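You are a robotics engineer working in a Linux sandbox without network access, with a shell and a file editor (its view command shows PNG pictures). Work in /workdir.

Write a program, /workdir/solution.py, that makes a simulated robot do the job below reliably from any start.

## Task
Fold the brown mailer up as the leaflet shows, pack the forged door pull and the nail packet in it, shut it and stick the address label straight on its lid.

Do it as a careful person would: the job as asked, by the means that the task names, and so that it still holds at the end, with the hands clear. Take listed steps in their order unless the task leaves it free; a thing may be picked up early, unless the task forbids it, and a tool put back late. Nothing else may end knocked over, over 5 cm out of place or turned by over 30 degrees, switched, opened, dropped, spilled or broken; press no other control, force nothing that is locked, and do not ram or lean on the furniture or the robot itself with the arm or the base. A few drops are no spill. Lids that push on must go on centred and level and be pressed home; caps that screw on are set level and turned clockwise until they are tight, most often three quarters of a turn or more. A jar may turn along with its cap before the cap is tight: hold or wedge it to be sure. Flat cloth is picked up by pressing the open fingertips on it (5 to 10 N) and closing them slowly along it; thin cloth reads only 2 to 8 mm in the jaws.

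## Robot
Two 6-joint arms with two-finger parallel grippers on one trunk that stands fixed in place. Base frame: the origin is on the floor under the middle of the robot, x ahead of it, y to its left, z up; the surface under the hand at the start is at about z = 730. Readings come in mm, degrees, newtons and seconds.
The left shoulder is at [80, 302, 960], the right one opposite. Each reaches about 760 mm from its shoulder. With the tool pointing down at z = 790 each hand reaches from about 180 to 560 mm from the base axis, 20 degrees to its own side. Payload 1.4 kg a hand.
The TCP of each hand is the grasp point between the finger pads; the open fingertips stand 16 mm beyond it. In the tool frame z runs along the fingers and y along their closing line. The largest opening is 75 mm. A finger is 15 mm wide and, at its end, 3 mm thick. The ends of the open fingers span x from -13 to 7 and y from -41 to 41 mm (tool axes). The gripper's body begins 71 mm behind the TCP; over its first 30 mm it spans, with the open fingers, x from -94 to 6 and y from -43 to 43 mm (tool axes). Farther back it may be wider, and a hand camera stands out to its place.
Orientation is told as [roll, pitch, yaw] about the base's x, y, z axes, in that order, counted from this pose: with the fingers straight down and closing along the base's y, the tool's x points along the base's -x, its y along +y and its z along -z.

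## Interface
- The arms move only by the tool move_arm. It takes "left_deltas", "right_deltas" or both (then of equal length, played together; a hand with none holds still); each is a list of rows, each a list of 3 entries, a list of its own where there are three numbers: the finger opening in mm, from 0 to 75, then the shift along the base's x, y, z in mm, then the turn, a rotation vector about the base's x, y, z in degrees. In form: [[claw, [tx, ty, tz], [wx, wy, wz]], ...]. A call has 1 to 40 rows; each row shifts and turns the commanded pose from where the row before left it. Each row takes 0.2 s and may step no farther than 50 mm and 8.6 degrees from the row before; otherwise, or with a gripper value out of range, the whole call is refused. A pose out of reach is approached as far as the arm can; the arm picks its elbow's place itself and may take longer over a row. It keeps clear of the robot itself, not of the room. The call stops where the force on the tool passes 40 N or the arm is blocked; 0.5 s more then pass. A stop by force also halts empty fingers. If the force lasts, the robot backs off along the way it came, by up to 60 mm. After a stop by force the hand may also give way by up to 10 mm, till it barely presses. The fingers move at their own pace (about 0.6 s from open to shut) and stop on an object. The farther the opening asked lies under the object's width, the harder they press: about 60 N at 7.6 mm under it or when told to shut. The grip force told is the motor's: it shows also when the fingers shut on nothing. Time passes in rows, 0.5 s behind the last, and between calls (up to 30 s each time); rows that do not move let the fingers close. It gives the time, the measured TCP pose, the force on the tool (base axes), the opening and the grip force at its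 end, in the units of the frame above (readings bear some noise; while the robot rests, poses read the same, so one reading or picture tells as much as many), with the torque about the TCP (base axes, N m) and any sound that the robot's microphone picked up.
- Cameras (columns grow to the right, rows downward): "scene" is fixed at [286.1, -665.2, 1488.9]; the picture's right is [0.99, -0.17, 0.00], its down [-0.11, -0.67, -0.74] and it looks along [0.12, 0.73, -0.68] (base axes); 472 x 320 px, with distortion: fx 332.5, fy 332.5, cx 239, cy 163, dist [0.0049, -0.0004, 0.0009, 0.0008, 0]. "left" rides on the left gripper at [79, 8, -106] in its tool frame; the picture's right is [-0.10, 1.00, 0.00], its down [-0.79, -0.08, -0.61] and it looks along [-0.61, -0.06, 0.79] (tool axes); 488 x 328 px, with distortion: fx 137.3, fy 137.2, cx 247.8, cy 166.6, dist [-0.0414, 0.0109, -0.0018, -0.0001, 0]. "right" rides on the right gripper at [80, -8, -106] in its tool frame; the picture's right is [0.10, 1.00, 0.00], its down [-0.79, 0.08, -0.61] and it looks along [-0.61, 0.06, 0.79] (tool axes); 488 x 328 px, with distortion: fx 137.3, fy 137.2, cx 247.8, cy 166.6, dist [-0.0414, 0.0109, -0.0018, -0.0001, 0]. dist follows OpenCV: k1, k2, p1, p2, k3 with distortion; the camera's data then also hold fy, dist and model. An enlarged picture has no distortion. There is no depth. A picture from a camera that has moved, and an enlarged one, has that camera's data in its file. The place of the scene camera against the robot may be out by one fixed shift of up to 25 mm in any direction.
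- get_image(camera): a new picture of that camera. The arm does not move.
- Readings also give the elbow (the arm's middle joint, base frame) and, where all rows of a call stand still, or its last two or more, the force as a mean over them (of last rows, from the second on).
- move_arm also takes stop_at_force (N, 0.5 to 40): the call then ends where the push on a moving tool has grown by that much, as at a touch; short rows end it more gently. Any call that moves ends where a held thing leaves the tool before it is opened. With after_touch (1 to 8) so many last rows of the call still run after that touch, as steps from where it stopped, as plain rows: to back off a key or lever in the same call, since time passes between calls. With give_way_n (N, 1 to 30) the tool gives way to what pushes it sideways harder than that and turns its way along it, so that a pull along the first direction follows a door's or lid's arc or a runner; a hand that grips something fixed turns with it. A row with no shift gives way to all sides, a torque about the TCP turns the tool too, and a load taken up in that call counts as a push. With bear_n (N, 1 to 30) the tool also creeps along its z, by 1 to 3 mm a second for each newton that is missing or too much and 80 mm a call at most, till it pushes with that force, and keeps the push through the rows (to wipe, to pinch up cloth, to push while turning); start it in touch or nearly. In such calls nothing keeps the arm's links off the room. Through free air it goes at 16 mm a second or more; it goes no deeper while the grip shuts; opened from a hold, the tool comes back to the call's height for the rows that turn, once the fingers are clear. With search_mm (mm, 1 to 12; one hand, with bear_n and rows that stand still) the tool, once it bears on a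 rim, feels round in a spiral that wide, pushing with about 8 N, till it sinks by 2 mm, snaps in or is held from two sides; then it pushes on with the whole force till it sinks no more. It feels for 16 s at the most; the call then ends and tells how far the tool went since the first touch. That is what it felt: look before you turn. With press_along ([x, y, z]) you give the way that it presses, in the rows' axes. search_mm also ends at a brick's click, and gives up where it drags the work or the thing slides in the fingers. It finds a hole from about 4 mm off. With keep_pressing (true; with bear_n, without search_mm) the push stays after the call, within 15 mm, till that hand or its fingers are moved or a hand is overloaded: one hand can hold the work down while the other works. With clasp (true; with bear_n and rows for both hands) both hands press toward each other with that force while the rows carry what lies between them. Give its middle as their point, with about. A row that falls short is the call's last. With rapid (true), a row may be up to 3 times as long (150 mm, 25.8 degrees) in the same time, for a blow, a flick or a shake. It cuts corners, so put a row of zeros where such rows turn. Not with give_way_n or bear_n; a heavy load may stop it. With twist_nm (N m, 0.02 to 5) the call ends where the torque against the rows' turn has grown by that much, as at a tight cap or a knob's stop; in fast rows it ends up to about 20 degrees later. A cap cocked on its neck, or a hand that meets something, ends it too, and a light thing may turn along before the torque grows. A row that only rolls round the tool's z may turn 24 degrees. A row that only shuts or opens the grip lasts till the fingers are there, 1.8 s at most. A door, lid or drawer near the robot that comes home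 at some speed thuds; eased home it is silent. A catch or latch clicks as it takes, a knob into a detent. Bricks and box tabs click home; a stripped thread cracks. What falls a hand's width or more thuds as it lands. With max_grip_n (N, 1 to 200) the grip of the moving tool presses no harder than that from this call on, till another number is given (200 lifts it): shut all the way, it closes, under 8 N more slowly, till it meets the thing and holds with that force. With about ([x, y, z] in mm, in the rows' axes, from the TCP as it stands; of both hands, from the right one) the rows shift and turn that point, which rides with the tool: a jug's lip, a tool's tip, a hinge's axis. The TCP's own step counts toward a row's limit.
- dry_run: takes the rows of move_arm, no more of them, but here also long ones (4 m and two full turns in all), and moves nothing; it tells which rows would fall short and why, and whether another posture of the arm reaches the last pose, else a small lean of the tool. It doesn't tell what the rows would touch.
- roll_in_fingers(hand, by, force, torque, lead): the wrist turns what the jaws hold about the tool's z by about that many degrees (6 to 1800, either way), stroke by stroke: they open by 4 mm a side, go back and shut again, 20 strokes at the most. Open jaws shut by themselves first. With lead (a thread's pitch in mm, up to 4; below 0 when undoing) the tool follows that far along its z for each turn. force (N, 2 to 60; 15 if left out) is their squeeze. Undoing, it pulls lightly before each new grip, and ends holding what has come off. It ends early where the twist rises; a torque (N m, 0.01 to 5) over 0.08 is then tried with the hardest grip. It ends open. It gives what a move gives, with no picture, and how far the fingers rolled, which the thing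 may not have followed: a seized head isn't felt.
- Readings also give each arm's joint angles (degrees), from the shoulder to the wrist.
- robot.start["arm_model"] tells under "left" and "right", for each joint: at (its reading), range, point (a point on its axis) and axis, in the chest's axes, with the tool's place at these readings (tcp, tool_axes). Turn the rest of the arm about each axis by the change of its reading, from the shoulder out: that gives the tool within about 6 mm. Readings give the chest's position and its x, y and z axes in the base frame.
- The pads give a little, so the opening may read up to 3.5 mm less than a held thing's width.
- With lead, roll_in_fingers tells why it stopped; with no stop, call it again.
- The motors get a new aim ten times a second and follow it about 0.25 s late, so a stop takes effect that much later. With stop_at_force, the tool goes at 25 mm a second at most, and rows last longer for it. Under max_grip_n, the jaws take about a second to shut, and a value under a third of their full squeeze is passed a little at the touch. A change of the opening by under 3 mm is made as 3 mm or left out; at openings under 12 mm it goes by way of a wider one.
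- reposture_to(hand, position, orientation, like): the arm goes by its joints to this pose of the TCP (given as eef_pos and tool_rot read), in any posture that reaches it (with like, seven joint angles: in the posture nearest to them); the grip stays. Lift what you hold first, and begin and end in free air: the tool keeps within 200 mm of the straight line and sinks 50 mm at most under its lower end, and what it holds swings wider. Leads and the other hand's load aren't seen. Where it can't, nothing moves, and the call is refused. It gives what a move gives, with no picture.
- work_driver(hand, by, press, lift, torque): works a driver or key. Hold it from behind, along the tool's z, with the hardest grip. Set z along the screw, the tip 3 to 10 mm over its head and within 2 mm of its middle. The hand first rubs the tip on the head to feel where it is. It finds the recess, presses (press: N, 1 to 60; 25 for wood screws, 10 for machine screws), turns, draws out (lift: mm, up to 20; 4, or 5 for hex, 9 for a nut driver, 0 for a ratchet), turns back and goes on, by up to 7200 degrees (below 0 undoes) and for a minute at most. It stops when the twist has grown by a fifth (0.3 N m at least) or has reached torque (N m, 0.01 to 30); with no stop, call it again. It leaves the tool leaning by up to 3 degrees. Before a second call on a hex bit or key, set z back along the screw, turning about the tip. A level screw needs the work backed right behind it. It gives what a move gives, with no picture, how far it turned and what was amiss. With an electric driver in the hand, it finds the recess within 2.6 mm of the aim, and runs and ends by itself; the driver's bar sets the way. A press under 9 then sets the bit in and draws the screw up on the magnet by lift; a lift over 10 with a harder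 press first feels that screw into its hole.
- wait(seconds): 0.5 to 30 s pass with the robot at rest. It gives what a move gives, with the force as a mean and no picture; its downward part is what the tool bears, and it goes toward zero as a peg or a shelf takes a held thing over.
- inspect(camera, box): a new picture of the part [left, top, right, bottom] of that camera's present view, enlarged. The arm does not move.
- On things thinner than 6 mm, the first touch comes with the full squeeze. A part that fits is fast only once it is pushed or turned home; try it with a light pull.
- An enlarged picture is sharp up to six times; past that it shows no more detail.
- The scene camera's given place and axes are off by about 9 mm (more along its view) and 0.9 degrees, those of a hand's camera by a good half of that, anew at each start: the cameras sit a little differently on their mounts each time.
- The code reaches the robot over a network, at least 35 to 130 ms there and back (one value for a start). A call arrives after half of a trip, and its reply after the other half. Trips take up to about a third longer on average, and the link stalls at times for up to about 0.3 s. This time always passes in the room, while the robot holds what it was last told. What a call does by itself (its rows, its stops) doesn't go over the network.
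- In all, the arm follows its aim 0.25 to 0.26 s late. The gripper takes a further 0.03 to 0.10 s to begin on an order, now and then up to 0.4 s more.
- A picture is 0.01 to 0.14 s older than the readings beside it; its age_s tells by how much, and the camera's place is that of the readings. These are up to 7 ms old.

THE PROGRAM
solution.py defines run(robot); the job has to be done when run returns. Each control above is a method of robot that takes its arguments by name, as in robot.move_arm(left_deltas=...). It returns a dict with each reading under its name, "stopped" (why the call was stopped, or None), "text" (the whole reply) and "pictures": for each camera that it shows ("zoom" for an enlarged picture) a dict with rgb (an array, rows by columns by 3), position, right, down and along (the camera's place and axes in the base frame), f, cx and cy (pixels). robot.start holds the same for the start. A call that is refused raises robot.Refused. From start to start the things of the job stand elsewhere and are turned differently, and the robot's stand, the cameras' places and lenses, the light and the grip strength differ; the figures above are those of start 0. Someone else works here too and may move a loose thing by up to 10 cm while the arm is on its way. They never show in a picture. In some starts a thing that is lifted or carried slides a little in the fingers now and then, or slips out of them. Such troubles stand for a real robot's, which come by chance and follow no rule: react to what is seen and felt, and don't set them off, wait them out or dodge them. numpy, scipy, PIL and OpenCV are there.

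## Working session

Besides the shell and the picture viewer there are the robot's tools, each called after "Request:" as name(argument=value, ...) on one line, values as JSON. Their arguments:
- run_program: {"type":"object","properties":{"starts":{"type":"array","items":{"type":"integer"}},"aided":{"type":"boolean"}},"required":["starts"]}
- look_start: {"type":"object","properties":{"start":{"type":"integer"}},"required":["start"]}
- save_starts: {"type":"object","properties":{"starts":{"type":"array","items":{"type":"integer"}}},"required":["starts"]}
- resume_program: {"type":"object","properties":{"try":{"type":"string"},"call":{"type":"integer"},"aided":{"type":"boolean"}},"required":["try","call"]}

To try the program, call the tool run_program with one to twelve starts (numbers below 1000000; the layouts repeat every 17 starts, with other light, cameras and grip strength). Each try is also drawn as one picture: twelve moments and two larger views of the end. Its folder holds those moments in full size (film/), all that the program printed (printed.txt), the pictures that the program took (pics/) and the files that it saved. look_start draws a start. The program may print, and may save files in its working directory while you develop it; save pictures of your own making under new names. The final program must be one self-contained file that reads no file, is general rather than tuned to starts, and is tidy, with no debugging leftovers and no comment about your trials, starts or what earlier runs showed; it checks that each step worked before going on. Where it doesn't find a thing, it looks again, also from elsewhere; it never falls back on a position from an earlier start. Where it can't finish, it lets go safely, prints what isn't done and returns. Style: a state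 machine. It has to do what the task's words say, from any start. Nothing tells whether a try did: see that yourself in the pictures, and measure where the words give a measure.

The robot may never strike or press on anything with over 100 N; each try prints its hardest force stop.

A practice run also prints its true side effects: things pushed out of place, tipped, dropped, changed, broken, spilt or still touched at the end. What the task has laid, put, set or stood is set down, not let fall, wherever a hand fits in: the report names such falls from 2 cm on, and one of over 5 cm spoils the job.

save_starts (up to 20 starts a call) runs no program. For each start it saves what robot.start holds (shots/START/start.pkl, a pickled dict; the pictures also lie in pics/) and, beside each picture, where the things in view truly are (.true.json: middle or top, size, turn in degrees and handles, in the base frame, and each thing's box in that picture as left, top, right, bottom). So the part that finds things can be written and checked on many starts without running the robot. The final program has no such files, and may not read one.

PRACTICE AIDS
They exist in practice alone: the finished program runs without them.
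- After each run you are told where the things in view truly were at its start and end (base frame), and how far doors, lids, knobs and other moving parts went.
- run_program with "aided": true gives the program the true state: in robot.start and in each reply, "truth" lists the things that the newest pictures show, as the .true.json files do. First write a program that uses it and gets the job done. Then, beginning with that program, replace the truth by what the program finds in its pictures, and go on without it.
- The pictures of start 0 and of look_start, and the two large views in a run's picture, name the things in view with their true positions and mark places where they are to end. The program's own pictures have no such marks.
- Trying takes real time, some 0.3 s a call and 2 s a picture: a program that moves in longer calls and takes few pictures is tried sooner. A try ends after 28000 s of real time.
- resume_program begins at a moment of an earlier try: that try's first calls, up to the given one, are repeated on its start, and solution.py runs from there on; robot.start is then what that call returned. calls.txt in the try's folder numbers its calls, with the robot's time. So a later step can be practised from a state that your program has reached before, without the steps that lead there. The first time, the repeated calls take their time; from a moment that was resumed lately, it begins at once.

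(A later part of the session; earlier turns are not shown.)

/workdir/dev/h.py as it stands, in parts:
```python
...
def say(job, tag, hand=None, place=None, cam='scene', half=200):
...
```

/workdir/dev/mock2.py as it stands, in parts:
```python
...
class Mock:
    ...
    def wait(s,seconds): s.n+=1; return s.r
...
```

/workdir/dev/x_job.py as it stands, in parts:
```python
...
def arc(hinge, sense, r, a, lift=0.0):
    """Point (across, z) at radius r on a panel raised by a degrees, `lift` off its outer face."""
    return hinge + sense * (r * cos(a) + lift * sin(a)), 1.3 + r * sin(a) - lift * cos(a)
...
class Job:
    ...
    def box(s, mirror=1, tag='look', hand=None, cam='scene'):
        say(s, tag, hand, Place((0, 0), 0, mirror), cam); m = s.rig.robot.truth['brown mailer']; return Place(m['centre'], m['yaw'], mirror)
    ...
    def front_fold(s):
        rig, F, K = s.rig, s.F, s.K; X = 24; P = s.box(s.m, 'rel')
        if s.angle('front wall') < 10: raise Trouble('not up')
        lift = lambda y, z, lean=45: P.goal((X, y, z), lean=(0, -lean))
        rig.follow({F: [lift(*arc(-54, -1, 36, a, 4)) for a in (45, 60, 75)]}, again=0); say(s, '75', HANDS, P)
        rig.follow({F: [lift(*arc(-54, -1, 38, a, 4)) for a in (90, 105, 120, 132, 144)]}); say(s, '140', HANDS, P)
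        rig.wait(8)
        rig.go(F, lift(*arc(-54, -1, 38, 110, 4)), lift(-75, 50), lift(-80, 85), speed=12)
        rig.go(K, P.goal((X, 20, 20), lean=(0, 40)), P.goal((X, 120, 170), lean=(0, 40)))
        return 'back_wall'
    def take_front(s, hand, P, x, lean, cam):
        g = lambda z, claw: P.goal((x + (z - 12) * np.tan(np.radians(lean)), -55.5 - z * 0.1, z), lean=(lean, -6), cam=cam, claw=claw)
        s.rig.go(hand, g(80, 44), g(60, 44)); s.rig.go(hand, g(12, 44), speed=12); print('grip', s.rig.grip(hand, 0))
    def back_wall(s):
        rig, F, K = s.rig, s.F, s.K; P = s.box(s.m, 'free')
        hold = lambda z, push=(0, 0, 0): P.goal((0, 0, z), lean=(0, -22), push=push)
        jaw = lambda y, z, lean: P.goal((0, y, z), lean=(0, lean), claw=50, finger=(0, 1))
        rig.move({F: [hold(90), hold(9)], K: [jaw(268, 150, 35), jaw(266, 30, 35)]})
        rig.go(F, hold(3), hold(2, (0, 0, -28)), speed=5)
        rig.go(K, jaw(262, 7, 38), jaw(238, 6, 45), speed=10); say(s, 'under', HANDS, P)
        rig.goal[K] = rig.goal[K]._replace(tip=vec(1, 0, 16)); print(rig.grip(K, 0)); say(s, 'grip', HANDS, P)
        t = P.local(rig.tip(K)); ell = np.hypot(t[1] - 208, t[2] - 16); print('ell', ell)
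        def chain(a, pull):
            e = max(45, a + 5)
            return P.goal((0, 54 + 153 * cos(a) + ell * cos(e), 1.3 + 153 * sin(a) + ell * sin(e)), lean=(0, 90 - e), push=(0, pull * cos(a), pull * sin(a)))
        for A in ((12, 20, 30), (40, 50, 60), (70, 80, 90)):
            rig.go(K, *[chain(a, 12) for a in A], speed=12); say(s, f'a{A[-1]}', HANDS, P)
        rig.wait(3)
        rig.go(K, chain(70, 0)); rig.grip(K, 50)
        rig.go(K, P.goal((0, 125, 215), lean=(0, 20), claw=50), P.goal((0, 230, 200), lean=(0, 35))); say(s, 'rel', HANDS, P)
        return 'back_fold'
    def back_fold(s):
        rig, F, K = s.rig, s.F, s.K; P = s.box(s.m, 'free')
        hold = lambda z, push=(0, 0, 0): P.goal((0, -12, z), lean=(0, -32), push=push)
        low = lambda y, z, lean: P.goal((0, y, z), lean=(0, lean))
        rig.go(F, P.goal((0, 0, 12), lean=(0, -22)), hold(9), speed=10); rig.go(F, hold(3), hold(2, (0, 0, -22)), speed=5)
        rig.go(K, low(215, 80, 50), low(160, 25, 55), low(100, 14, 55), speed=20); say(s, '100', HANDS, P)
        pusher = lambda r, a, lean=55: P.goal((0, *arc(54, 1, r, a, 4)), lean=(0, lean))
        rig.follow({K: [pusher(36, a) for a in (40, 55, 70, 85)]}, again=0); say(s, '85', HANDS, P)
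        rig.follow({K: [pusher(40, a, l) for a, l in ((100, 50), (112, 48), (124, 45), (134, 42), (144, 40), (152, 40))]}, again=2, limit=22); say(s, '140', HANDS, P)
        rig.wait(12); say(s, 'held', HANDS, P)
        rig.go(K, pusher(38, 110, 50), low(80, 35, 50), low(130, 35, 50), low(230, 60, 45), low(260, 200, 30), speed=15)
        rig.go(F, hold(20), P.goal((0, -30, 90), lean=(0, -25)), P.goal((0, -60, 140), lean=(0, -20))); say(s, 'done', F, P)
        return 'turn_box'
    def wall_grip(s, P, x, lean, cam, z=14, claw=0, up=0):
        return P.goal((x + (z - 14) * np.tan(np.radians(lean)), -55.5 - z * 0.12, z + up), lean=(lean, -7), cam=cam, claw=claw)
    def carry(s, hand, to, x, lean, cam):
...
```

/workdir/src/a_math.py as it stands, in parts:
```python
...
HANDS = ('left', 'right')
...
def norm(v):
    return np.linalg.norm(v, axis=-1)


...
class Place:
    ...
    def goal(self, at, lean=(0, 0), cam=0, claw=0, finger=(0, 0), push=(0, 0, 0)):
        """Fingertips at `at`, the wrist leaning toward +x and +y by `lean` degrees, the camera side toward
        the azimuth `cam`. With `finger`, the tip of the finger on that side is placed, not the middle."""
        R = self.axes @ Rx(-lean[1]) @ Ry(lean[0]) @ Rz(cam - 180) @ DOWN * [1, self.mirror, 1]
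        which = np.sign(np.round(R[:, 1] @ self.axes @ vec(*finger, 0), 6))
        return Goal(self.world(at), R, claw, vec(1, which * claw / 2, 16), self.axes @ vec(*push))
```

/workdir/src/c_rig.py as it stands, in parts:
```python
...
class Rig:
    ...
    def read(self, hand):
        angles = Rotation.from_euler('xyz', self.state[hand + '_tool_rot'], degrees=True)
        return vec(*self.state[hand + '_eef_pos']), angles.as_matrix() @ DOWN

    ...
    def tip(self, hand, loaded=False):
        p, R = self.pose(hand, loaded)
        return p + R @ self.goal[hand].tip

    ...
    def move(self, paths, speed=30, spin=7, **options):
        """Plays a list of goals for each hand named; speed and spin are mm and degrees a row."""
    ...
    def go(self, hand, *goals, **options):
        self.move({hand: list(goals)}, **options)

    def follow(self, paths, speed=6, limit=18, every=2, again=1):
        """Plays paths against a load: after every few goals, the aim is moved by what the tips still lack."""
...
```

```bash
cd /workdir
sed -n '/def clamp/,$p' dev/x_job_old1.py; sed -n '/== back_wall/,/== ears/p' runs/039_start9/printed.txt | cut -c1-200 | head -24;  sed -n '/== under/,$p' runs/045_start9/printed.txt | cut -c1-220
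```

```text
    def clamp(s, P, tip=0, z=14, claw=0, up=0, lean=-25, push=0):
        """H on the front wall, which leans out by `tip`"""
        return P.goal((-40 + (z - 14) * np.tan(np.radians(lean)), -54 - z * np.tan(np.radians(tip)), z + up), lean=(lean, -tip), cam=180, claw=claw, push=(0, 0, -push))
    def ears(s):
        rig, W, H = s.rig, s.W, s.H; P = s.box(s.m); t = 90 - s.angle('front wall')
        rig.go(H, s.clamp(P, t, 100, 44), s.clamp(P, t, 62, 44)); rig.go(H, s.clamp(P, t, 14, 44), speed=12); print('grip', rig.grip(H, 0))
        rig.go(H, s.clamp(P, -1), s.clamp(P, -1, push=12), speed=5, spin=3); say(s, 'clamped', H, P)
        P = s.box(s.m)
        for e, wall in ((-1, 'front'), (1, 'back')):
            th = s.angle(wall + ' wall')
            pose = dict(lean=(40, -22), cam=-120) if e < 0 else dict(lean=(32, -20), cam=-150)
            def push(a, off=4):
                h = 14 if e < 0 else np.interp(a, (10, 60), (14, 10))
                return P.goal(folded(wall + ' ear+', (85 + 38, e * (54 + h), -off), {wall: th, wall + ' ear+': a}), **pose)
            out = lambda z: P.goal((155, e * 76, z), **pose)
            rig.go(W, out(110), out(25), push(-20))
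            rig.follow({W: [push(a) for a in (5, 25, 45)]}, again=0, every=3); say(s, '45', HANDS, P)
            rig.follow({W: [push(a) for a in (65, 85)]}, again=0); say(s, '85', HANDS, P)
            rig.follow({W: [push(a) for a in (100, 115, 130)]}, every=3); say(s, '128', HANDS, P)
            rig.wait(8)
            rig.go(W, push(100), push(75), push(55), P.goal((140, e * 25, 25), **pose), speed=12); say(s, 'rel', HANDS, P)
            rig.go(W, P.goal((165, e * 25, 110), **pose))
        s.P = P
        return 'side'
    def side(s):
        rig, W, H, P = s.rig, s.W, s.H, s.P
        fin = lambda x, z, lean, claw=0, toward=-12: P.goal((x, -15, z), lean=(lean, toward), cam=-90, claw=claw, finger=(-1, 0))
        rig.go(W, fin(220, 120, 45), fin(220, 50, 45))
        rig.go(H, s.clamp(P, 4, lean=-33, up=22), speed=10); say(s, 'tilt', HANDS, P)
        rig.go(W, fin(205, 12, 50), fin(172, 10, 55), speed=10); say(s, 'under', HANDS, P)
        rig.go(H, s.clamp(P, -1), s.clamp(P, -1, push=15), speed=6, spin=3); say(s, 'hold', HANDS, P)
        return 'side_fold'
    def side_fold(s):
        rig, W, H = s.rig, s.W, s.H; P = s.box(s.m)
        fin = lambda x, z, lean, claw=0, toward=-24, y=-14: P.goal((x, y, z), lean=(lean, toward), cam=-90, claw=claw, finger=(-1, 0))
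        rig.follow({W: [fin(*arc(88.2, 1, 84, a, 4), 50, y=-15) for a in (20, 35, 50, 65, 78, 90)]}, again=0); say(s, '90', HANDS, P)
        over = lambda b, r=30: (86 - r * sin(b) + 4 * cos(b), 54 + r * cos(b) + 2 * sin(b))
        rig.go(W, fin(*over(0), 45, 54), speed=4)
        rig.follow({W: [fin(*over(b), lean, 54) for b, lean in ((20, 42), (40, 38), (60, 34), (80, 30))]}, again=0); say(s, 'b80', HANDS, P)
        rig.follow({W: [fin(*over(b), lean, 54) for b, lean in ((95, 24), (110, 18))]}, again=0); say(s, 'b110', HANDS, P)
        rig.go(W, fin(56, 34, 8, 54), speed=4); say(s, 'plunge', HANDS, P)
        rig.go(W, fin(60, 18, 0, 50), speed=4); say(s, 'plunge', HANDS, P)
        rig.go(W, P.goal((85, -14, 11), lean=(0, -24), cam=-90, claw=32), speed=3); say(s, 'near', W, P)
        rig.go(W, P.goal((85, -14, 14), lean=(0, -24), cam=-90, claw=22), P.goal((85, -14, 20), lean=(0, -24), cam=-90, claw=0), speed=2, max_grip_n=25); rig.wait(1); say(s, 'shut', W, P)
        return 'seat'
    def wing_grip(s, P, back, way, claw, out=0):
        at = folded('lid', (-86 - out * .77, 140 + out * .64, 0), {'back': back, 'lid': way - back})
        R = P.axes @ Rx(way - 90) @ Ry(-50) @ DOWN * [1, P.mirror, 1]
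        return Goal(P.world(at), R, claw, vec(1, 0, 16), np.zeros(3))
    def seat(s):
        rig, W, H = s.rig, s.W, s.H; P = s.box(s.m)
        at = lambda z, claw: P.goal((85, -14, z), lean=(0, -24), cam=-90, claw=claw)
        for z in (12, 8, 5, 2, 0, -2):
            rig.go(W, at(z, 0), speed=2); say(s, 'down', W, P); print([s.angle(n) for n in ('left outer wall', 'left wall top', 'left inner wall', 'back wall', 'left back ear')], rig.state[W + '_grip_force'])
        rig.go(W, at(10, 0), speed=2)
        rig.grip(W, 20); say(s, 'open', W, P)
        return 'second'
        if s.m == 1: return 'pack'
        s.W, s.H, s.m = 'right', 'left', 1
        return 'second'
    def second(s): return 'ears'
== back_wall @51
#52 71s free | fw81 l8 [383, 29, 732] -179 
#56 78s under l[ 6.6 -2.3 -2.5][1 2 4] F[ 0 -4 27] g0.0 r[  1.4 240.3   5.7][  3 240   6] F[3 0 2] g49.9 | fw80 l8 [383, 29, 731] -179 
2.0
#58 80s grip l[ 6.6 -2.3 -2.5][0 2 5] F[-1 -5 28] g0.0 r[  0.2 218.7  26.2][  0 219  26] F[1 3 3] g2.0 | fw80 tf36 l9 [383, 29, 731] -179 
ell 14.826700359421489
#60 82s a30 l[ 6.7 -2.  -2.5][1 3 4] F[-1 -3 26] g0.0 r[ -0.  201.8  85.1][  1 202  83] F[-1 -3 -8] g2.0 | fw80 bw16 tf11 l19 [383, 29, 731] -179 
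#62 84s a60 l[ 6.  -2.3 -2.6][-1  3  5] F[-2 -2 27] g0.0 r[ -3.2 138.7 147.2][ -3 139 145] F[-2 -1 -9] g2.0 | fw80 bw46 l20 [382, 27, 731] -180 
#64 87s a90 l[ 6.  -2.1 -2.6][0 3 4] F[-2 -3 26] g0.0 r[ -2.   50.6 173.2][  3  56 169] F[  9   9 -14] g2.0 | fw80 bw82 l12 [382, 27, 732] -180 
#69 95s rel l[ 6.  -2.5 -2.2][0 2 5] F[-2 -4 26] g0.0 r[ -7.1 229.2 199.8][ -7 229 200] F[0 0 1] g0.0 | fw80 bw40 tf9 l12 [382, 26, 731] -180 
== back_fold @69
#70 95s free | fw80 bw40 tf9 l12 [382, 26, 731] -180 
#72 98s 100 l[ 6.  -2.5 -2.2][0 2 5] F[-1 -3 26] g0.0 r[  2.2 100.7  17.7][  2 100  18] F[1 0 3] g0.0 | fw80 bw41 tf9 l11 [382, 26, 731] -180 
#75 102s 85 l[ 6.  -2.5 -2.2][0 2 4] F[-1 -3 26] g0.0 r[ 2.1 65.1 32.4][ 2 66 31] F[-1  5 -3] g0.0 | fw80 bw71 tf9 l11 [382, 26, 731] -180 
#80 106s 140 l[ 6.1 -2.6 -2.2][-2  4  6] F[-3  0 26] g0.0 r[ 2.3 24.6 29. ][ 6 26 29] F[ 7 13 10] g0.0 | fw80 bw134 tf9 l-29 llw-4 [382, 26, 731] -180 
#82 115s held l[ 6.1 -1.8 -2.2][-1  3  5] F[-2 -3 26] g0.0 r[ 2.2 25.1 28.8][ 4 26 29] F[ 4 12 10] g0.0 | fw80 bw134 tf9 l-30 llw-4 [382, 27, 731] -180 
#85 123s done l[ -4.6 -56.4 138.2][ -5 -56 138] F[-1  1 -2] g0.0 | fw80 bw76 tf9 l-12 [382, 27, 731] -180 
== turn_box @85
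```

```bash
cd /workdir; python3 - <<'E'
s=open('dev/x_job_old1.py').read()
s=s.replace('''        rig.follow({F: [lift(*arc(-54, -1, 38, a, 4)) for a in (90, 105, 120, 132, 144)]}); say(s, '140', HANDS, P)
        rig.wait(8)
        rig.go(F, lift(*arc(-54, -1, 38, 110, 4)), lift(-75, 50), lift(-80, 85), speed=12)
''','''        s.crease(F, P, -1, X)
        rig.go(F, lift(*arc(-54, -1, 42, 140, 4), 25), lift(*arc(-54, -1, 42, 115, 4), 35), lift(-70, 50), lift(-80, 85), speed=10); say(s, 'rel')
''')
s=s.replace('''    def take_front(''','''    def crease(s, hand, P, e, X, between=None):
        rig = s.rig
        at = lambda a, lean, r=43: P.goal((X, *arc(54 * e, e, r, a, 3)), lean=(0, e * lean))
        rig.follow({hand: [at(90, 50, 39), at(105, 45, 41), at(120, 35), at(132, 25), at(140, 20)]}, limit=22); say(s, '140', HANDS, P)
        if between: between()
        bias = rig.goal[hand].p - at(140, 20).p
        for a in (148, 156, 162, 168, 168, 168, 168):
            g = at(a, 15); rig.go(hand, g._replace(p=g.p + bias), speed=4); rig.wait(1.5)
            bias = bias + .7 * (g.p - rig.tip(hand)); bias *= min(1, 25 / norm(bias))
            if a in (156, 162): say(s, f'{a}', hand, P)
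        rig.wait(6); say(s, 'held', hand, P)
    def again(s):
        rig, F, K = s.rig, s.F, s.K; P = s.box(s.m, 'free'); X = 24
        hold = lambda z, push=(0, 0, 0): P.goal((X, 25, z), lean=(0, 40), push=push)
        rig.go(K, hold(60), hold(9), speed=20); rig.go(K, hold(3), hold(2, (0, 0, -20)), speed=8)
        lift = lambda y, z, lean=45: P.goal((X, y, z), lean=(0, -lean))
        rig.go(F, lift(-90, 70), lift(-80, 42))
        s.crease(F, P, -1, X)
        rig.go(F, lift(*arc(-54, -1, 42, 140, 4), 25), lift(*arc(-54, -1, 42, 115, 4), 35), lift(-70, 50), lift(-80, 85), speed=10); say(s, 'rel')
        rig.go(K, P.goal((X, 20, 20), lean=(0, 40)), P.goal((X, 120, 170), lean=(0, 40)))
        s.twice = True
        return 'back_wall'
    def take_front(''')
s=s.replace('''    def back_wall(s):
''','''    def back_wall(s):
        if not hasattr(s, 'twice'): return 'again'
''')
a=s.index('    def back_fold(s):'); b=s.index('    def wall_grip(')
s=s[:a]+'''    def back_fold(s):
        rig, F, K = s.rig, s.F, s.K; P = s.box(s.m, 'free')
        low = lambda y, z, lean: P.goal((0, y, z), lean=(0, lean))
        rig.go(K, low(215, 80, 50), low(160, 25, 55), low(100, 14, 55), speed=20); say(s, '100', HANDS, P)
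        pusher = lambda r, a, lean=55: P.goal((0, *arc(54, 1, r, a, 4)), lean=(0, lean))
        rig.follow({K: [pusher(36, a) for a in (40, 55, 70, 85)]}, again=0)
        def leave():
            rig.go(F, low(2, 15, -22), low(-15, 68, -25), low(-110, 75, -40), low(-190, 90, -30), speed=15); say(s, 'left', K, P)
        s.crease(K, P, 1, 0, leave)
        rig.go(K, pusher(42, 145, 25), pusher(40, 125, 40), pusher(38, 105, 50), low(80, 35, 50), speed=10); say(s, 'rel', K, P)
        rig.go(K, low(130, 35, 50), low(230, 60, 45), low(260, 200, 30), speed=20); say(s, 'done', F, P)
        return 'turn_box'
'''+s[b:]
s=s.replace("hold = lambda z, push=(0, 0, 0): P.goal((0, 0, z), lean=(0, -22), push=push)\n        jaw","hold = lambda z, push=(0, 0, 0): P.goal((0, 5, z), lean=(0, -20), push=push)\n        jaw")
open('dev/x_job.py','w').write(s)
E
STOP=turn_box ./b 034_start9 51; python3 dev/mock2.py
```

```text
 []
mock 133 calls 143 sMOCK 93 [118] {'room right': (-2, array([39., 50., 45., 87., 93., 42.]))}
```

Request:
resume_program(try="034_start9", call=51, aided=true)

```text
start 9: the program ran to its end; ended at 153 s after 60 calls; force stops 0; side effects: pc box is still touched; pc box back is still touched; pc box left dust is still touched; picture: runs/053_start9/film.png
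truly, at the start (base frame, mm): brown mailer middle [415.0, 78.0, 731.0], turned -111.0 degrees; forged door pull middle [519.0, 365.0, 744.0], turned 118.0 degrees; brown mailer inside top [419.0, 77.0, 733.0], turned -111.0 degrees; nail packet middle [407.0, 354.0, 739.0], turned 157.0 degrees; address label middle [586.0, -218.0, 805.0], turned -87.0 degrees; brown mailer left front ear middle [381.0, 207.0, 731.0], turned to -0.0 degrees (shut 90.0, open 0.0); brown mailer right front ear middle [303.0, 5.0, 731.0], turned to -0.0 degrees (shut 90.0, open 0.0); brown mailer left inner wall middle [477.0, 238.0, 731.0], turned to 0.0 degrees (shut 90.0, open 0.0); brown mailer right inner wall middle [353.0, -82.0, 731.0], turned to 0.0 degrees (shut 90.0, open 0.0); brown mailer left wall top middle [466.0, 211.0, 731.0], turned to 0.0 degrees (shut 90.0, open 0.0); brown mailer right wall top middle [363.0, -55.0, 731.0], turned to 0.0 degrees (shut 90.0, open 0.0); brown mailer left outer wall middle [456.0, 184.0, 731.0], turned to -0.0 degrees (shut 90.0, open 0.0); brown mailer right outer wall middle [374.0, -28.0, 731.0], turned to -0.0 degrees (shut 90.0, open 0.0); brown mailer front wall middle [341.0, 107.0, 731.0], turned to 0.0 degrees (shut 90.0, open 0.0); brown mailer right back ear middle [449.0, -51.0, 731.0], turned to 0.0 degrees (shut 90.0, open 0.0); brown mailer left back ear middle [527.0, 151.0, 731.0], turned to 0.0 degrees (shut 90.0, open 0.0)
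truly, at the end (base frame, mm): brown mailer middle [382.0, 29.0, 731.0], turned -180.0 degrees; forged door pull middle [519.0, 365.0, 744.0], turned 118.0 degrees; brown mailer inside top [382.0, 25.0, 733.0], turned -180.0 degrees; address label middle [586.0, -218.0, 805.0], turned -87.0 degrees; brown mailer back wall middle [383.0, -8.0, 750.0], turned to 133.1 degrees (shut 90.0, open 0.0); brown mailer lid middle [382.0, 18.0, 821.0], turned to -34.1 degrees (shut 90.0, open 0.0); brown mailer front wall middle [382.0, 80.0, 757.0], turned to 96.4 degrees (shut 90.0, open 0.0); brown mailer left lid wing middle [478.0, 17.0, 822.0], turned to -4.3 degrees (shut 90.0, open 0.0); brown mailer right lid wing middle [287.0, 18.0, 822.0], turned to 0.1 degrees (shut 90.0, open 0.0); brown mailer left back ear middle [491.0, -8.0, 749.0], turned to -0.0 degrees (shut 90.0, open 0.0); brown mailer right outer wall middle [268.0, 28.0, 732.0], turned to 0.1 degrees (shut 90.0, open 0.0); brown mailer left outer wall middle [496.0, 30.0, 732.0], turned to 0.1 degrees (shut 90.0, open 0.0); brown mailer right back ear middle [274.0, -9.0, 749.0], turned to -0.0 degrees (shut 90.0, open 0.0); brown mailer tuck flap middle [382.0, 33.0, 893.0], turned to 8.6 degrees (shut 90.0, open 0.0); brown mailer right front ear middle [281.0, 96.0, 757.0], turned to -45.2 degrees (shut 90.0, open 0.0); brown mailer left front ear middle [483.0, 97.0, 757.0], turned to -45.2 degrees (shut 90.0, open 0.0)
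truly, parts that move: brown mailer left front ear turns from 90 (shut) to 0 (open) degrees: -0 at the start, -78.9 to -0 on the way, -45.2 at the end; brown mailer right front ear turns from 90 (shut) to 0 (open) degrees: -0 at the start, -78.9 to -0 on the way, -45.2 at the end; brown mailer left inner wall turns from 90 (shut) to 0 (open) degrees: 0 at the start, 0 to 0 on the way, 0 at the end; brown mailer right inner wall turns from 90 (shut) to 0 (open) degrees: 0 at the start, 0 to 0 on the way, -0 at the end; brown mailer left wall top turns from 90 (shut) to 0 (open) degrees: 0 at the start, 0 to 0 on the way, -0 at the end; brown mailer right wall top turns from 90 (shut) to 0 (open) degrees: 0 at the start, 0 to 0 on the way, -0 at the end; brown mailer left outer wall turns from 90 (shut) to 0 (open) degrees: -0 at the start, -0 to 0.1 on the way, 0.1 at the end; brown mailer right outer wall turns from 90 (shut) to 0 (open) degrees: -0 at the start, -0 to 0.1 on the way, 0.1 at the end
== back_wall @51
== again @51
#52 71s free | fw81 l8 [383, 29, 732] -179 
#60 82s 140 l[ 24.3 -20.6  33.2][ 24 -20  34] F[ 1 -1  6] g0.0 r[28.8 27.3 -0.4][26 25  5] F[ 0  7 21] g0.0 | fw136 l8 [383, 30, 731] -179 
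#65 88s 156 l[ 24.8 -13.1  23.9][ 24 -13  26] F[ 1 -4 12] g0.0 | lfe-38 rfe-38 fw149 l8 [383, 30, 731] -179 
#68 92s 162 l[ 24.3 -10.7  18. ][22 -9 21] F[-1 -1 11] g0.0 | lfe-68 rfe-68 fw158 l8 [383, 30, 731] -179 
#78 110s held l[ 24.6 -10.1  14.5][21 -7 19] F[ 0 -2 20] g0.0 | lfe-79 rfe-79 fw161 l8 [383, 30, 731] -179 
#80 113s rel | lfe-45 rfe-45 fw96 l8 [383, 30, 731] -179 
== back_wall @81
#82 116s free | lfe-45 rfe-45 fw96 l8 [383, 30, 732] -179 
#86 122s under l[ 6.   1.8 -2.2][1 6 4] F[ 1 -4 28] g0.0 r[  1.1 240.7   6.4][  1 240   7] F[1 0 2] g49.9 | lfe-45 rfe-45 fw96 l8 [383, 30, 731] -179 
2.0
#88 124s grip l[ 6.1  1.8 -2.2][1 6 4] F[ 0 -4 27] g0.0 r[  0.5 219.7  26.5][  2 220  27] F[3 3 2] g2.0 | lfe-45 rfe-45 fw96 tf36 l8 [383, 30, 731] -179 
ell 15.750106936442627
#90 126s a30 l[ 6.1  2.4 -2.2][0 7 5] F[-1 -3 27] g0.0 r[ -1.2 202.1  86.4][  1 202  84] F[ 2 -3 -8] g2.0 | lfe-45 rfe-45 fw96 bw16 tf11 l20 [383, 30, 731] -179 
#92 129s a60 l[ 6.2  2.4 -2.2][0 8 5] F[-1 -2 26] g0.0 r[ -1.  138.  150.7][  4 139 147] F[  6  -1 -10] g2.0 | lfe-45 rfe-45 fw96 bw50 l16 [383, 29, 731] -179 
#94 131s a90 l[ 6.2  1.6 -2.2][0 7 5] F[-1 -3 28] g0.0 r[ -0.3  51.1 174.7][  4  56 170] F[  7   8 -15] g2.0 | lfe-45 rfe-45 fw96 bw82 l12 [383, 28, 732] -179 
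#99 139s rel l[ 6.2  2.  -2.2][1 7 4] F[-1 -3 26] g0.0 r[ -4.  229.2 201.5][ -4 229 202] F[0 0 2] g0.0 | lfe-45 rfe-45 fw96 bw41 tf9 l12 [383, 28, 731] -179 
== back_fold @99
#100 139s free | lfe-45 rfe-45 fw96 bw41 tf9 l12 [383, 28, 731] -179 
#102 143s 100 l[ 6.3  2.  -2.2][0 7 5] F[-1 -3 27] g0.0 r[ 3.  99.5 18.1][ 3 99 19] F[1 1 3] g0.0 | lfe-45 rfe-45 fw96 bw42 tf9 l12 [383, 28, 731] -179 
#109 151s 140 l[ 6.2  2.1 -2.2][1 7 4] F[-1 -2 25] g0.0 r[-0.2 22.4 34.6][-3 22 38] F[-1  7 14] g0.0 | lfe-45 rfe-45 fw96 bw132 tf9 l-34 llw-4 [383, 28, 731] -179 
TROUBLE #110 left hand out of reach, approached as far as the arm can row 2 (row 2: the arm would meet the other arm; short by 7.0 mm and 1.0 degrees) line [614, 362, 469, 421, 468, 263, 260]
#111 152s end l[1.1 3.3 2.3][-3  6  5] F[-5  3  2] g0.0 r[-1.7 21.8 34.3][-4 21 37] F[-1  5 12] g0.0 | lfe-45 rfe-45 fw96 bw133 tf9 l-34 llw-4 [382, 29, 731] -180
```

```bash
cd /workdir; python3 - <<'E'
s=open('dev/x_job.py').read()
s=s.replace("at(105, 45, 41), at(120, 35), at(132, 25), at(140, 20)]}, limit=22)","at(105, 47, 41), at(120, 44), at(132, 42), at(140, 40)]}, limit=22)")
s=s.replace("bias = rig.goal[hand].p - at(140, 20).p","bias = rig.goal[hand].p - at(140, 40).p; rig.go(hand, at(142, 18)._replace(p=at(142, 18).p + .6 * bias), spin=4); say(s, 'upright', hand, P); bias *= .6")
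s=s.replace("for a in (148, 156, 162, 168, 168, 168, 168):","for a in (148, 156, 162, 165, 165, 165):")
s=s.replace("low(2, 15, -22), low(-15, 68, -25)","low(2, 15, -22), low(-22, 68, -28)")
open('dev/x_job.py','w').write(s)
E
STOP=ears ./b 053_start9 99; python3 dev/mock2.py
```

```text
 []
mock 151 calls 195 s
```

Request:
resume_program(try="053_start9", call=99, aided=true)

```text
start 9: the program ran to its end; ended at 216 s after 52 calls; force stops 0; side effects: none; picture: runs/054_start9/film.png
truly, at the start (base frame, mm): brown mailer middle [415.0, 78.0, 731.0], turned -111.0 degrees; forged door pull middle [519.0, 365.0, 744.0], turned 118.0 degrees; brown mailer inside top [419.0, 77.0, 733.0], turned -111.0 degrees; nail packet middle [407.0, 354.0, 739.0], turned 157.0 degrees; address label middle [586.0, -218.0, 805.0], turned -87.0 degrees; brown mailer left front ear middle [381.0, 207.0, 731.0], turned to -0.0 degrees (shut 90.0, open 0.0); brown mailer right front ear middle [303.0, 5.0, 731.0], turned to -0.0 degrees (shut 90.0, open 0.0); brown mailer left inner wall middle [477.0, 238.0, 731.0], turned to 0.0 degrees (shut 90.0, open 0.0); brown mailer right inner wall middle [353.0, -82.0, 731.0], turned to 0.0 degrees (shut 90.0, open 0.0); brown mailer left wall top middle [466.0, 211.0, 731.0], turned to 0.0 degrees (shut 90.0, open 0.0); brown mailer right wall top middle [363.0, -55.0, 731.0], turned to 0.0 degrees (shut 90.0, open 0.0); brown mailer left outer wall middle [456.0, 184.0, 731.0], turned to -0.0 degrees (shut 90.0, open 0.0); brown mailer right outer wall middle [374.0, -28.0, 731.0], turned to -0.0 degrees (shut 90.0, open 0.0); brown mailer front wall middle [341.0, 107.0, 731.0], turned to 0.0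 degrees (shut 90.0, open 0.0); brown mailer right back ear middle [449.0, -51.0, 731.0], turned to 0.0 degrees (shut 90.0, open 0.0); brown mailer left back ear middle [527.0, 151.0, 731.0], turned to 0.0 degrees (shut 90.0, open 0.0)
truly, at the end (base frame, mm): brown mailer middle [388.0, 41.0, 731.0], turned -90.0 degrees; forged door pull middle [519.0, 365.0, 744.0], turned 118.0 degrees; brown mailer inside top [392.0, 41.0, 733.0], turned -90.0 degrees; nail packet middle [407.0, 354.0, 739.0], turned 157.0 degrees; address label middle [586.0, -218.0, 805.0], turned -87.0 degrees; brown mailer front wall middle [330.0, 42.0, 756.0], turned to 81.9 degrees (shut 90.0, open 0.0); brown mailer right front ear middle [313.0, -60.0, 753.0], turned to -45.0 degrees (shut 90.0, open 0.0); brown mailer left front ear middle [315.0, 143.0, 753.0], turned to -45.0 degrees (shut 90.0, open 0.0); brown mailer back wall middle [454.0, 41.0, 754.0], turned to 62.8 degrees (shut 90.0, open 0.0); brown mailer right outer wall middle [387.0, -73.0, 732.0], turned to 0.2 degrees (shut 90.0, open 0.0); brown mailer right wall top middle [387.0, -102.0, 732.0], turned to -0.0 degrees (shut 90.0, open 0.0); brown mailer left outer wall middle [389.0, 155.0, 732.0], turned to 0.4 degrees (shut 90.0, open 0.0); brown mailer lid middle [499.0, 41.0, 817.0], turned to -12.6 degrees (shut 90.0, open 0.0); brown mailer right back ear middle [452.0, -67.0, 753.0], turned to -0.1 degrees (shut 90.0, open 0.0); brown mailer right lid wing middle [499.0, -55.0, 818.0], turned to 0.1 degrees (shut 90.0, open 0.0); brown mailer right inner wall middle [387.0, -130.0, 732.0], turned to -0.0 degrees (shut 90.0, open 0.0)
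truly, parts that move: brown mailer left front ear turns from 90 (shut) to 0 (open) degrees: -0 at the start, -78.9 to -0 on the way, -45 at the end; brown mailer right front ear turns from 90 (shut) to 0 (open) degrees: -0 at the start, -78.9 to -0 on the way, -45 at the end; brown mailer left inner wall turns from 90 (shut) to 0 (open) degrees: 0 at the start, 0 to 0 on the way, -0 at the end; brown mailer right inner wall turns from 90 (shut) to 0 (open) degrees: 0 at the start, 0 to 0 on the way, -0 at the end; brown mailer left wall top turns from 90 (shut) to 0 (open) degrees: 0 at the start, 0 to 0 on the way, -0 at the end; brown mailer right wall top turns from 90 (shut) to 0 (open) degrees: 0 at the start, 0 to 0 on the way, -0 at the end; brown mailer left outer wall turns from 90 (shut) to 0 (open) degrees: -0 at the start, -0 to 0.4 on the way, 0.4 at the end; brown mailer right outer wall turns from 90 (shut) to 0 (open) degrees: -0 at the start, -0 to 0.3 on the way, 0.2 at the end
== back_fold @99
#100 139s free | lfe-45 rfe-45 fw96 bw41 tf9 l12 [383, 28, 731] -179 
#102 143s 100 l[ 6.2  1.9 -2.2][1 7 5] F[-1 -2 25] g0.0 r[ 3.3 99.3 18.6][ 3 99 20] F[0 1 4] g0.0 | lfe-45 rfe-45 fw96 bw42 tf9 l12 [383, 28, 731] -179 
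#109 151s 140 l[ 6.1  1.9 -2.1][2 6 4] F[ 0 -3 24] g0.0 r[-0.4 21.6 33.7][ 0 23 35] F[ 3 11 11] g0.0 | lfe-45 rfe-45 fw96 bw133 tf9 l-36 llw-4 [383, 28, 731] -179 
#111 155s left r[-1.3 28.7 37.2][-1 29 38] F[2 3 6] g0.0 | lfe-45 rfe-45 fw96 bw125 tf8 l-14 [384, 44, 731] 178 
#113 157s upright r[  7.4 105.3  32.6][ 11 107  31] F[6 3 2] g0.0 | lfe-45 rfe-45 fw96 bw79 tf8 l-12 [379, 118, 732] -172 
#118 164s 156 r[ 10.2 114.7  22.6][ 10 114  23] F[1 0 2] g0.0 | lfe-45 rfe-45 fw96 bw76 tf8 l-12 [377, 127, 731] -172 
#121 167s 162 r[  8.1 116.5  18.5][ 12 119  17] F[5 4 2] g0.0 | lfe-45 rfe-45 fw96 bw74 tf8 l-12 [375, 131, 731] -172 
#129 182s held r[  6.3 120.2  15. ][  7 121  15] F[1 2 2] g0.0 | lfe-45 rfe-45 fw96 bw73 tf8 l-12 [371, 135, 731] -171 
#131 185s rel r[  8.4 189.3  35.3][  8 189  36] F[-1 -1  0] g0.0 | lfe-45 rfe-45 fw96 bw66 tf9 l-12 [370, 138, 731] -172 
#133 189s done l[-21.7 -76.3  89.8][-23 -76  90] F[-2  0 -1] g0.0 | lfe-45 rfe-45 fw96 bw66 tf9 l-12 [370, 138, 731] -172 
== turn_box @133
#134 189s look | lfe-45 rfe-45 fw96 bw66 tf9 l-12 [370, 138, 731] -172 
grip 2.0
#141 199s carried | lfe-45 rfe-45 fw84 bw63 tf9 l-13 [382, 39, 731] -127 
#144 204s look | lfe-45 rfe-45 fw84 bw63 tf9 l-13 [382, 39, 731] -127 
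grip 2.0
#151 216s carried | lfe-45 rfe-45 fw82 bw63 tf9 l-13 [388, 41, 731] -90 
== ears @151
```

```bash
cd /workdir; python3 - <<'E'
s=open('dev/x_job.py').read()
a=s.index('    def crease(s'); b=s.index('    def again(')
s=s[:a]+'''    def crease(s, hand, P, e, X):
        rig = s.rig
        at = lambda a, lean, r=43: P.goal((X, *arc(54 * e, e, r, a, 3)), lean=(0, e * lean))
        rig.follow({hand: [at(90, 45, 40), at(105, 42, 41), at(120, 35), at(132, 28), at(140, 24)]}, limit=22); say(s, '140', HANDS, P)
        bias = rig.goal[hand].p - at(140, 24).p
        for a in (148, 156, 162, 164, 164):
            g = at(a, 22); rig.go(hand, g._replace(p=g.p + bias), speed=4); rig.wait(1.5)
            bias = bias + .7 * (g.p - rig.tip(hand)); bias *= min(1, 25 / norm(bias))
            if a in (156, 162): say(s, f'{a}', hand, P)
        rig.wait(8); say(s, 'held', hand, P)
'''+s[b:]
a=s.index('    def back_fold(s):'); b=s.index('    def wall_grip(')
s=s[:a]+'''    def back_fold(s):
        rig, F, K = s.rig, s.F, s.K; P = s.box(s.m, 'free')
        low = lambda y, z, lean, push=0: P.goal((0, y, z), lean=(0, lean), push=(0, 0, -push))
        rig.go(K, low(215, 80, 50), low(160, 25, 55), low(100, 14, 55), speed=20); say(s, '100', HANDS, P)
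        pusher = lambda r, a, lean=55: P.goal((0, *arc(54, 1, r, a, 4)), lean=(0, lean))
        rig.follow({K: [pusher(36, a) for a in (40, 55, 70, 85)]}, again=0)
        rig.follow({K: [pusher(40, a, l) for a, l in ((100, 50), (112, 48), (124, 45), (134, 42))]}, again=1, limit=22); rig.wait(4); say(s, '134', HANDS, P)
        rig.go(K, pusher(40, 110, 48), pusher(40, 85, 50), pusher(40, 58, 52), speed=12)
        rig.go(F, low(2, 15, -22), low(-22, 75, -28), low(-75, 75, -30), speed=20); P = s.box(s.m, 'left')
        rig.go(F, low(-75, 30, -32), low(-63, 9, -32), speed=20); rig.go(F, low(-62, 0, -32), low(-62, -1, -32, 20), speed=5); say(s, 'stop', HANDS, P)
        s.crease(K, P, 1, 0)
        rig.go(K, pusher(42, 145, 25), pusher(40, 125, 40), pusher(38, 105, 50), low(80, 35, 50), speed=10); say(s, 'rel', K, P)
        rig.move({K: [low(130, 30, 55), low(230, 40, 50), low(280, 200, 30)], F: [low(-64, 10, -32), low(-90, 50, -30), low(-100, 120, -20)]}, speed=20); say(s, 'done', F, P)
        return 'turn_box'
'''+s[b:]
s=s.replace("-55.5 - z * 0.12, z + up), lean=(lean, -7)","-54 + z * 0.05, z + up), lean=(lean, 3)")
open('dev/x_job.py','w').write(s)
E
STOP=ears ./b 053_start9 99; python3 dev/mock2.py
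```

```text
 []
mock 156 calls 200 s
```

Request:
resume_program(try="053_start9", call=99, aided=true)

```text
start 9: the program ran to its end; ended at 225 s after 57 calls; force stops 0; side effects: none; picture: runs/055_start9/film.png
truly, at the start (base frame, mm): brown mailer middle [415.0, 78.0, 731.0], turned -111.0 degrees; forged door pull middle [519.0, 365.0, 744.0], turned 118.0 degrees; brown mailer inside top [419.0, 77.0, 733.0], turned -111.0 degrees; nail packet middle [407.0, 354.0, 739.0], turned 157.0 degrees; address label middle [586.0, -218.0, 805.0], turned -87.0 degrees; brown mailer left front ear middle [381.0, 207.0, 731.0], turned to -0.0 degrees (shut 90.0, open 0.0); brown mailer right front ear middle [303.0, 5.0, 731.0], turned to -0.0 degrees (shut 90.0, open 0.0); brown mailer left inner wall middle [477.0, 238.0, 731.0], turned to 0.0 degrees (shut 90.0, open 0.0); brown mailer right inner wall middle [353.0, -82.0, 731.0], turned to 0.0 degrees (shut 90.0, open 0.0); brown mailer left wall top middle [466.0, 211.0, 731.0], turned to 0.0 degrees (shut 90.0, open 0.0); brown mailer right wall top middle [363.0, -55.0, 731.0], turned to 0.0 degrees (shut 90.0, open 0.0); brown mailer left outer wall middle [456.0, 184.0, 731.0], turned to -0.0 degrees (shut 90.0, open 0.0); brown mailer right outer wall middle [374.0, -28.0, 731.0], turned to -0.0 degrees (shut 90.0, open 0.0); brown mailer front wall middle [341.0, 107.0, 731.0], turned to 0.0 degrees (shut 90.0, open 0.0); brown mailer right back ear middle [449.0, -51.0, 731.0], turned to 0.0 degrees (shut 90.0, open 0.0); brown mailer left back ear middle [527.0, 151.0, 731.0], turned to 0.0 degrees (shut 90.0, open 0.0)
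truly, at the end (base frame, mm): brown mailer middle [442.0, 131.0, 731.0], turned -131.0 degrees; forged door pull middle [518.0, 365.0, 744.0], turned 118.0 degrees; brown mailer inside top [445.0, 128.0, 733.0], turned -131.0 degrees; nail packet middle [407.0, 354.0, 739.0], turned 157.0 degrees; address label middle [586.0, -218.0, 805.0], turned -87.0 degrees; brown mailer right lid wing middle [429.0, 15.0, 835.0], turned to 0.1 degrees (shut 90.0, open 0.0); brown mailer right front ear middle [331.0, 83.0, 756.0], turned to 4.7 degrees (shut 90.0, open 0.0); brown mailer right wall top middle [348.0, 23.0, 732.0], turned to 0.0 degrees (shut 90.0, open 0.0); brown mailer right inner wall middle [330.0, 1.0, 732.0], turned to -0.0 degrees (shut 90.0, open 0.0); brown mailer right outer wall middle [367.0, 44.0, 732.0], turned to 0.4 degrees (shut 90.0, open 0.0); brown mailer right back ear middle [417.0, 9.0, 755.0], turned to -10.6 degrees (shut 90.0, open 0.0); brown mailer lid middle [492.0, 87.0, 834.0], turned to 0.3 degrees (shut 90.0, open 0.0); brown mailer front wall middle [400.0, 166.0, 757.0], turned to 88.7 degrees (shut 90.0, open 0.0); brown mailer back wall middle [485.0, 93.0, 757.0], turned to 83.1 degrees (shut 90.0, open 0.0); brown mailer tuck flap middle [492.0, 87.0, 907.0], turned to 21.0 degrees (shut 90.0, open 0.0); brown mailer left lid wing middle [554.0, 159.0, 835.0], turned to -1.2 degrees (shut 90.0, open 0.0)
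truly, parts that move: brown mailer left front ear turns from 90 (shut) to 0 (open) degrees: -0 at the start, -45.2 to -0 on the way, -45 at the end; brown mailer right front ear turns from 90 (shut) to 0 (open) degrees: -0 at the start, -45.2 to 35.5 on the way, 4.7 at the end; brown mailer left inner wall turns from 90 (shut) to 0 (open) degrees: 0 at the start, 0 to 0 on the way, -0 at the end; brown mailer right inner wall turns from 90 (shut) to 0 (open) degrees: 0 at the start, 0 to 0 on the way, -0 at the end; brown mailer left wall top turns from 90 (shut) to 0 (open) degrees: 0 at the start, 0 to 0 on the way, -0 at the end; brown mailer right wall top turns from 90 (shut) to 0 (open) degrees: 0 at the start, 0 to 0 on the way, 0 at the end; brown mailer left outer wall turns from 90 (shut) to 0 (open) degrees: -0 at the start, -0 to 0.1 on the way, 0.1 at the end; brown mailer right outer wall turns from 90 (shut) to 0 (open) degrees: -0 at the start, -0 to 0.5 on the way, 0.4 at the end
== back_fold @99
#100 139s free | lfe-45 rfe-45 fw96 bw41 tf9 l12 [383, 28, 731] -179 
#102 143s 100 l[ 6.2  1.9 -2.2][1 7 4] F[-1 -2 25] g0.0 r[ 2.3 99.7 17.8][ 2 99 19] F[0 1 4] g0.0 | lfe-45 rfe-45 fw96 bw42 tf9 l12 [383, 28, 731] -179 
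#109 154s 134 l[ 6.1  1.7 -2.2][1 6 4] F[ 0 -3 26] g0.0 r[ 0.9 30.9 33.1][ 3 33 33] F[ 4 12  8] g0.0 | lfe-45 rfe-45 fw96 bw123 tf9 l-19 llw-4 [383, 28, 731] -179 
#112 159s left | lfe-45 rfe-45 fw96 bw67 tf9 [383, 30, 731] -179 
#115 163s stop l[  0.9 -67.3  -3.5][ -3 -65   1] F[ 0 -6 23] g0.0 r[ 0.3 81.5 34.7][ 0 81 35] F[1 0 2] g0.0 | lfe-45 rfe-45 fw96 bw67 tf9 [383, 30, 731] -179 
#120 169s 140 l[ -5.8 -54.1  -3.6][-11 -52   1] F[-1 -7 23] g0.0 r[-6.7 35.6 31.4][-9 34 33] F[-2  0  4] g0.0 | lfe-45 rfe-45 fw96 bw122 tf9 [376, 43, 731] -179 
#125 175s 156 r[-6.1 29.  24.1][-7 28 26] F[1 3 9] g0.0 | lfe-45 rfe-45 fw96 rbe-3 lbe-3 bw137 tf9 [376, 43, 731] -179 
#128 178s 162 r[-6.1 27.  21. ][-7 26 24] F[ 2  5 13] g0.0 | lfe-45 rfe-45 fw96 rbe-12 lbe-12 bw142 tf9 l-4 [376, 43, 731] -179 
#134 192s held r[-6.  25.3 18. ][-9 24 22] F[ 0  6 17] g0.0 | lfe-45 rfe-45 fw96 rbe-24 lbe-24 bw146 tf9 l-11 [376, 43, 731] -179 
#136 195s rel r[-10.7  92.7  35.2][-12  93  36] F[-2 -1  0] g0.0 | lfe-45 rfe-45 fw96 rbe-11 lbe-11 bw87 tf9 [376, 43, 731] -180 
#138 199s done l[ -8.5 -86.4 118.1][ -8 -87 117] F[ 0  0 -3] g0.0 | lfe-45 rfe-45 fw96 rbe-11 lbe-11 bw87 tf9 [376, 43, 731] -180 
== turn_box @138
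#139 199s look | lfe-45 rfe-45 fw96 rbe-11 lbe-11 bw87 tf9 [376, 43, 731] -180 
grip 2.0
#146 209s carried | lfe-45 rfe-45 fw94 rbe-11 lbe-11 bw85 tf9 [385, 45, 731] -127 
#149 214s look | lfe-45 rfe-45 fw94 rbe-11 lbe-11 bw85 tf9 [385, 45, 731] -127 
grip 1.2
#156 225s carried | lfe-45 rfe5 fw89 rbe-11 lbe-11 bw83 tf21 [442, 131, 731] -131 
== ears @156
```

```bash
cd /workdir; ./pv 055_start9 3 1.1 120 134 138 146 149 156; tail -22 runs/055_start9/calls.txt | cut -c1-160
```

```text
135 195.2 s move_arm
136 195.3 s inspect
137 199.3 s move_arm
138 199.3 s inspect
139 199.4 s inspect
140 201.0 s move_arm
141 202.5 s move_arm
142 203.7 s move_arm
143 207.1 s move_arm
144 208.2 s move_arm
145 209.4 s move_arm
146 209.4 s inspect
147 212.0 s move_arm
148 213.7 s move_arm
149 213.7 s inspect
150 217.1 s move_arm
151 218.7 s move_arm
152 219.9 s move_arm
153 222.4 s move_arm
154 224.0 s move_arm
155 225.2 s move_arm
156 225.2 s inspect
```

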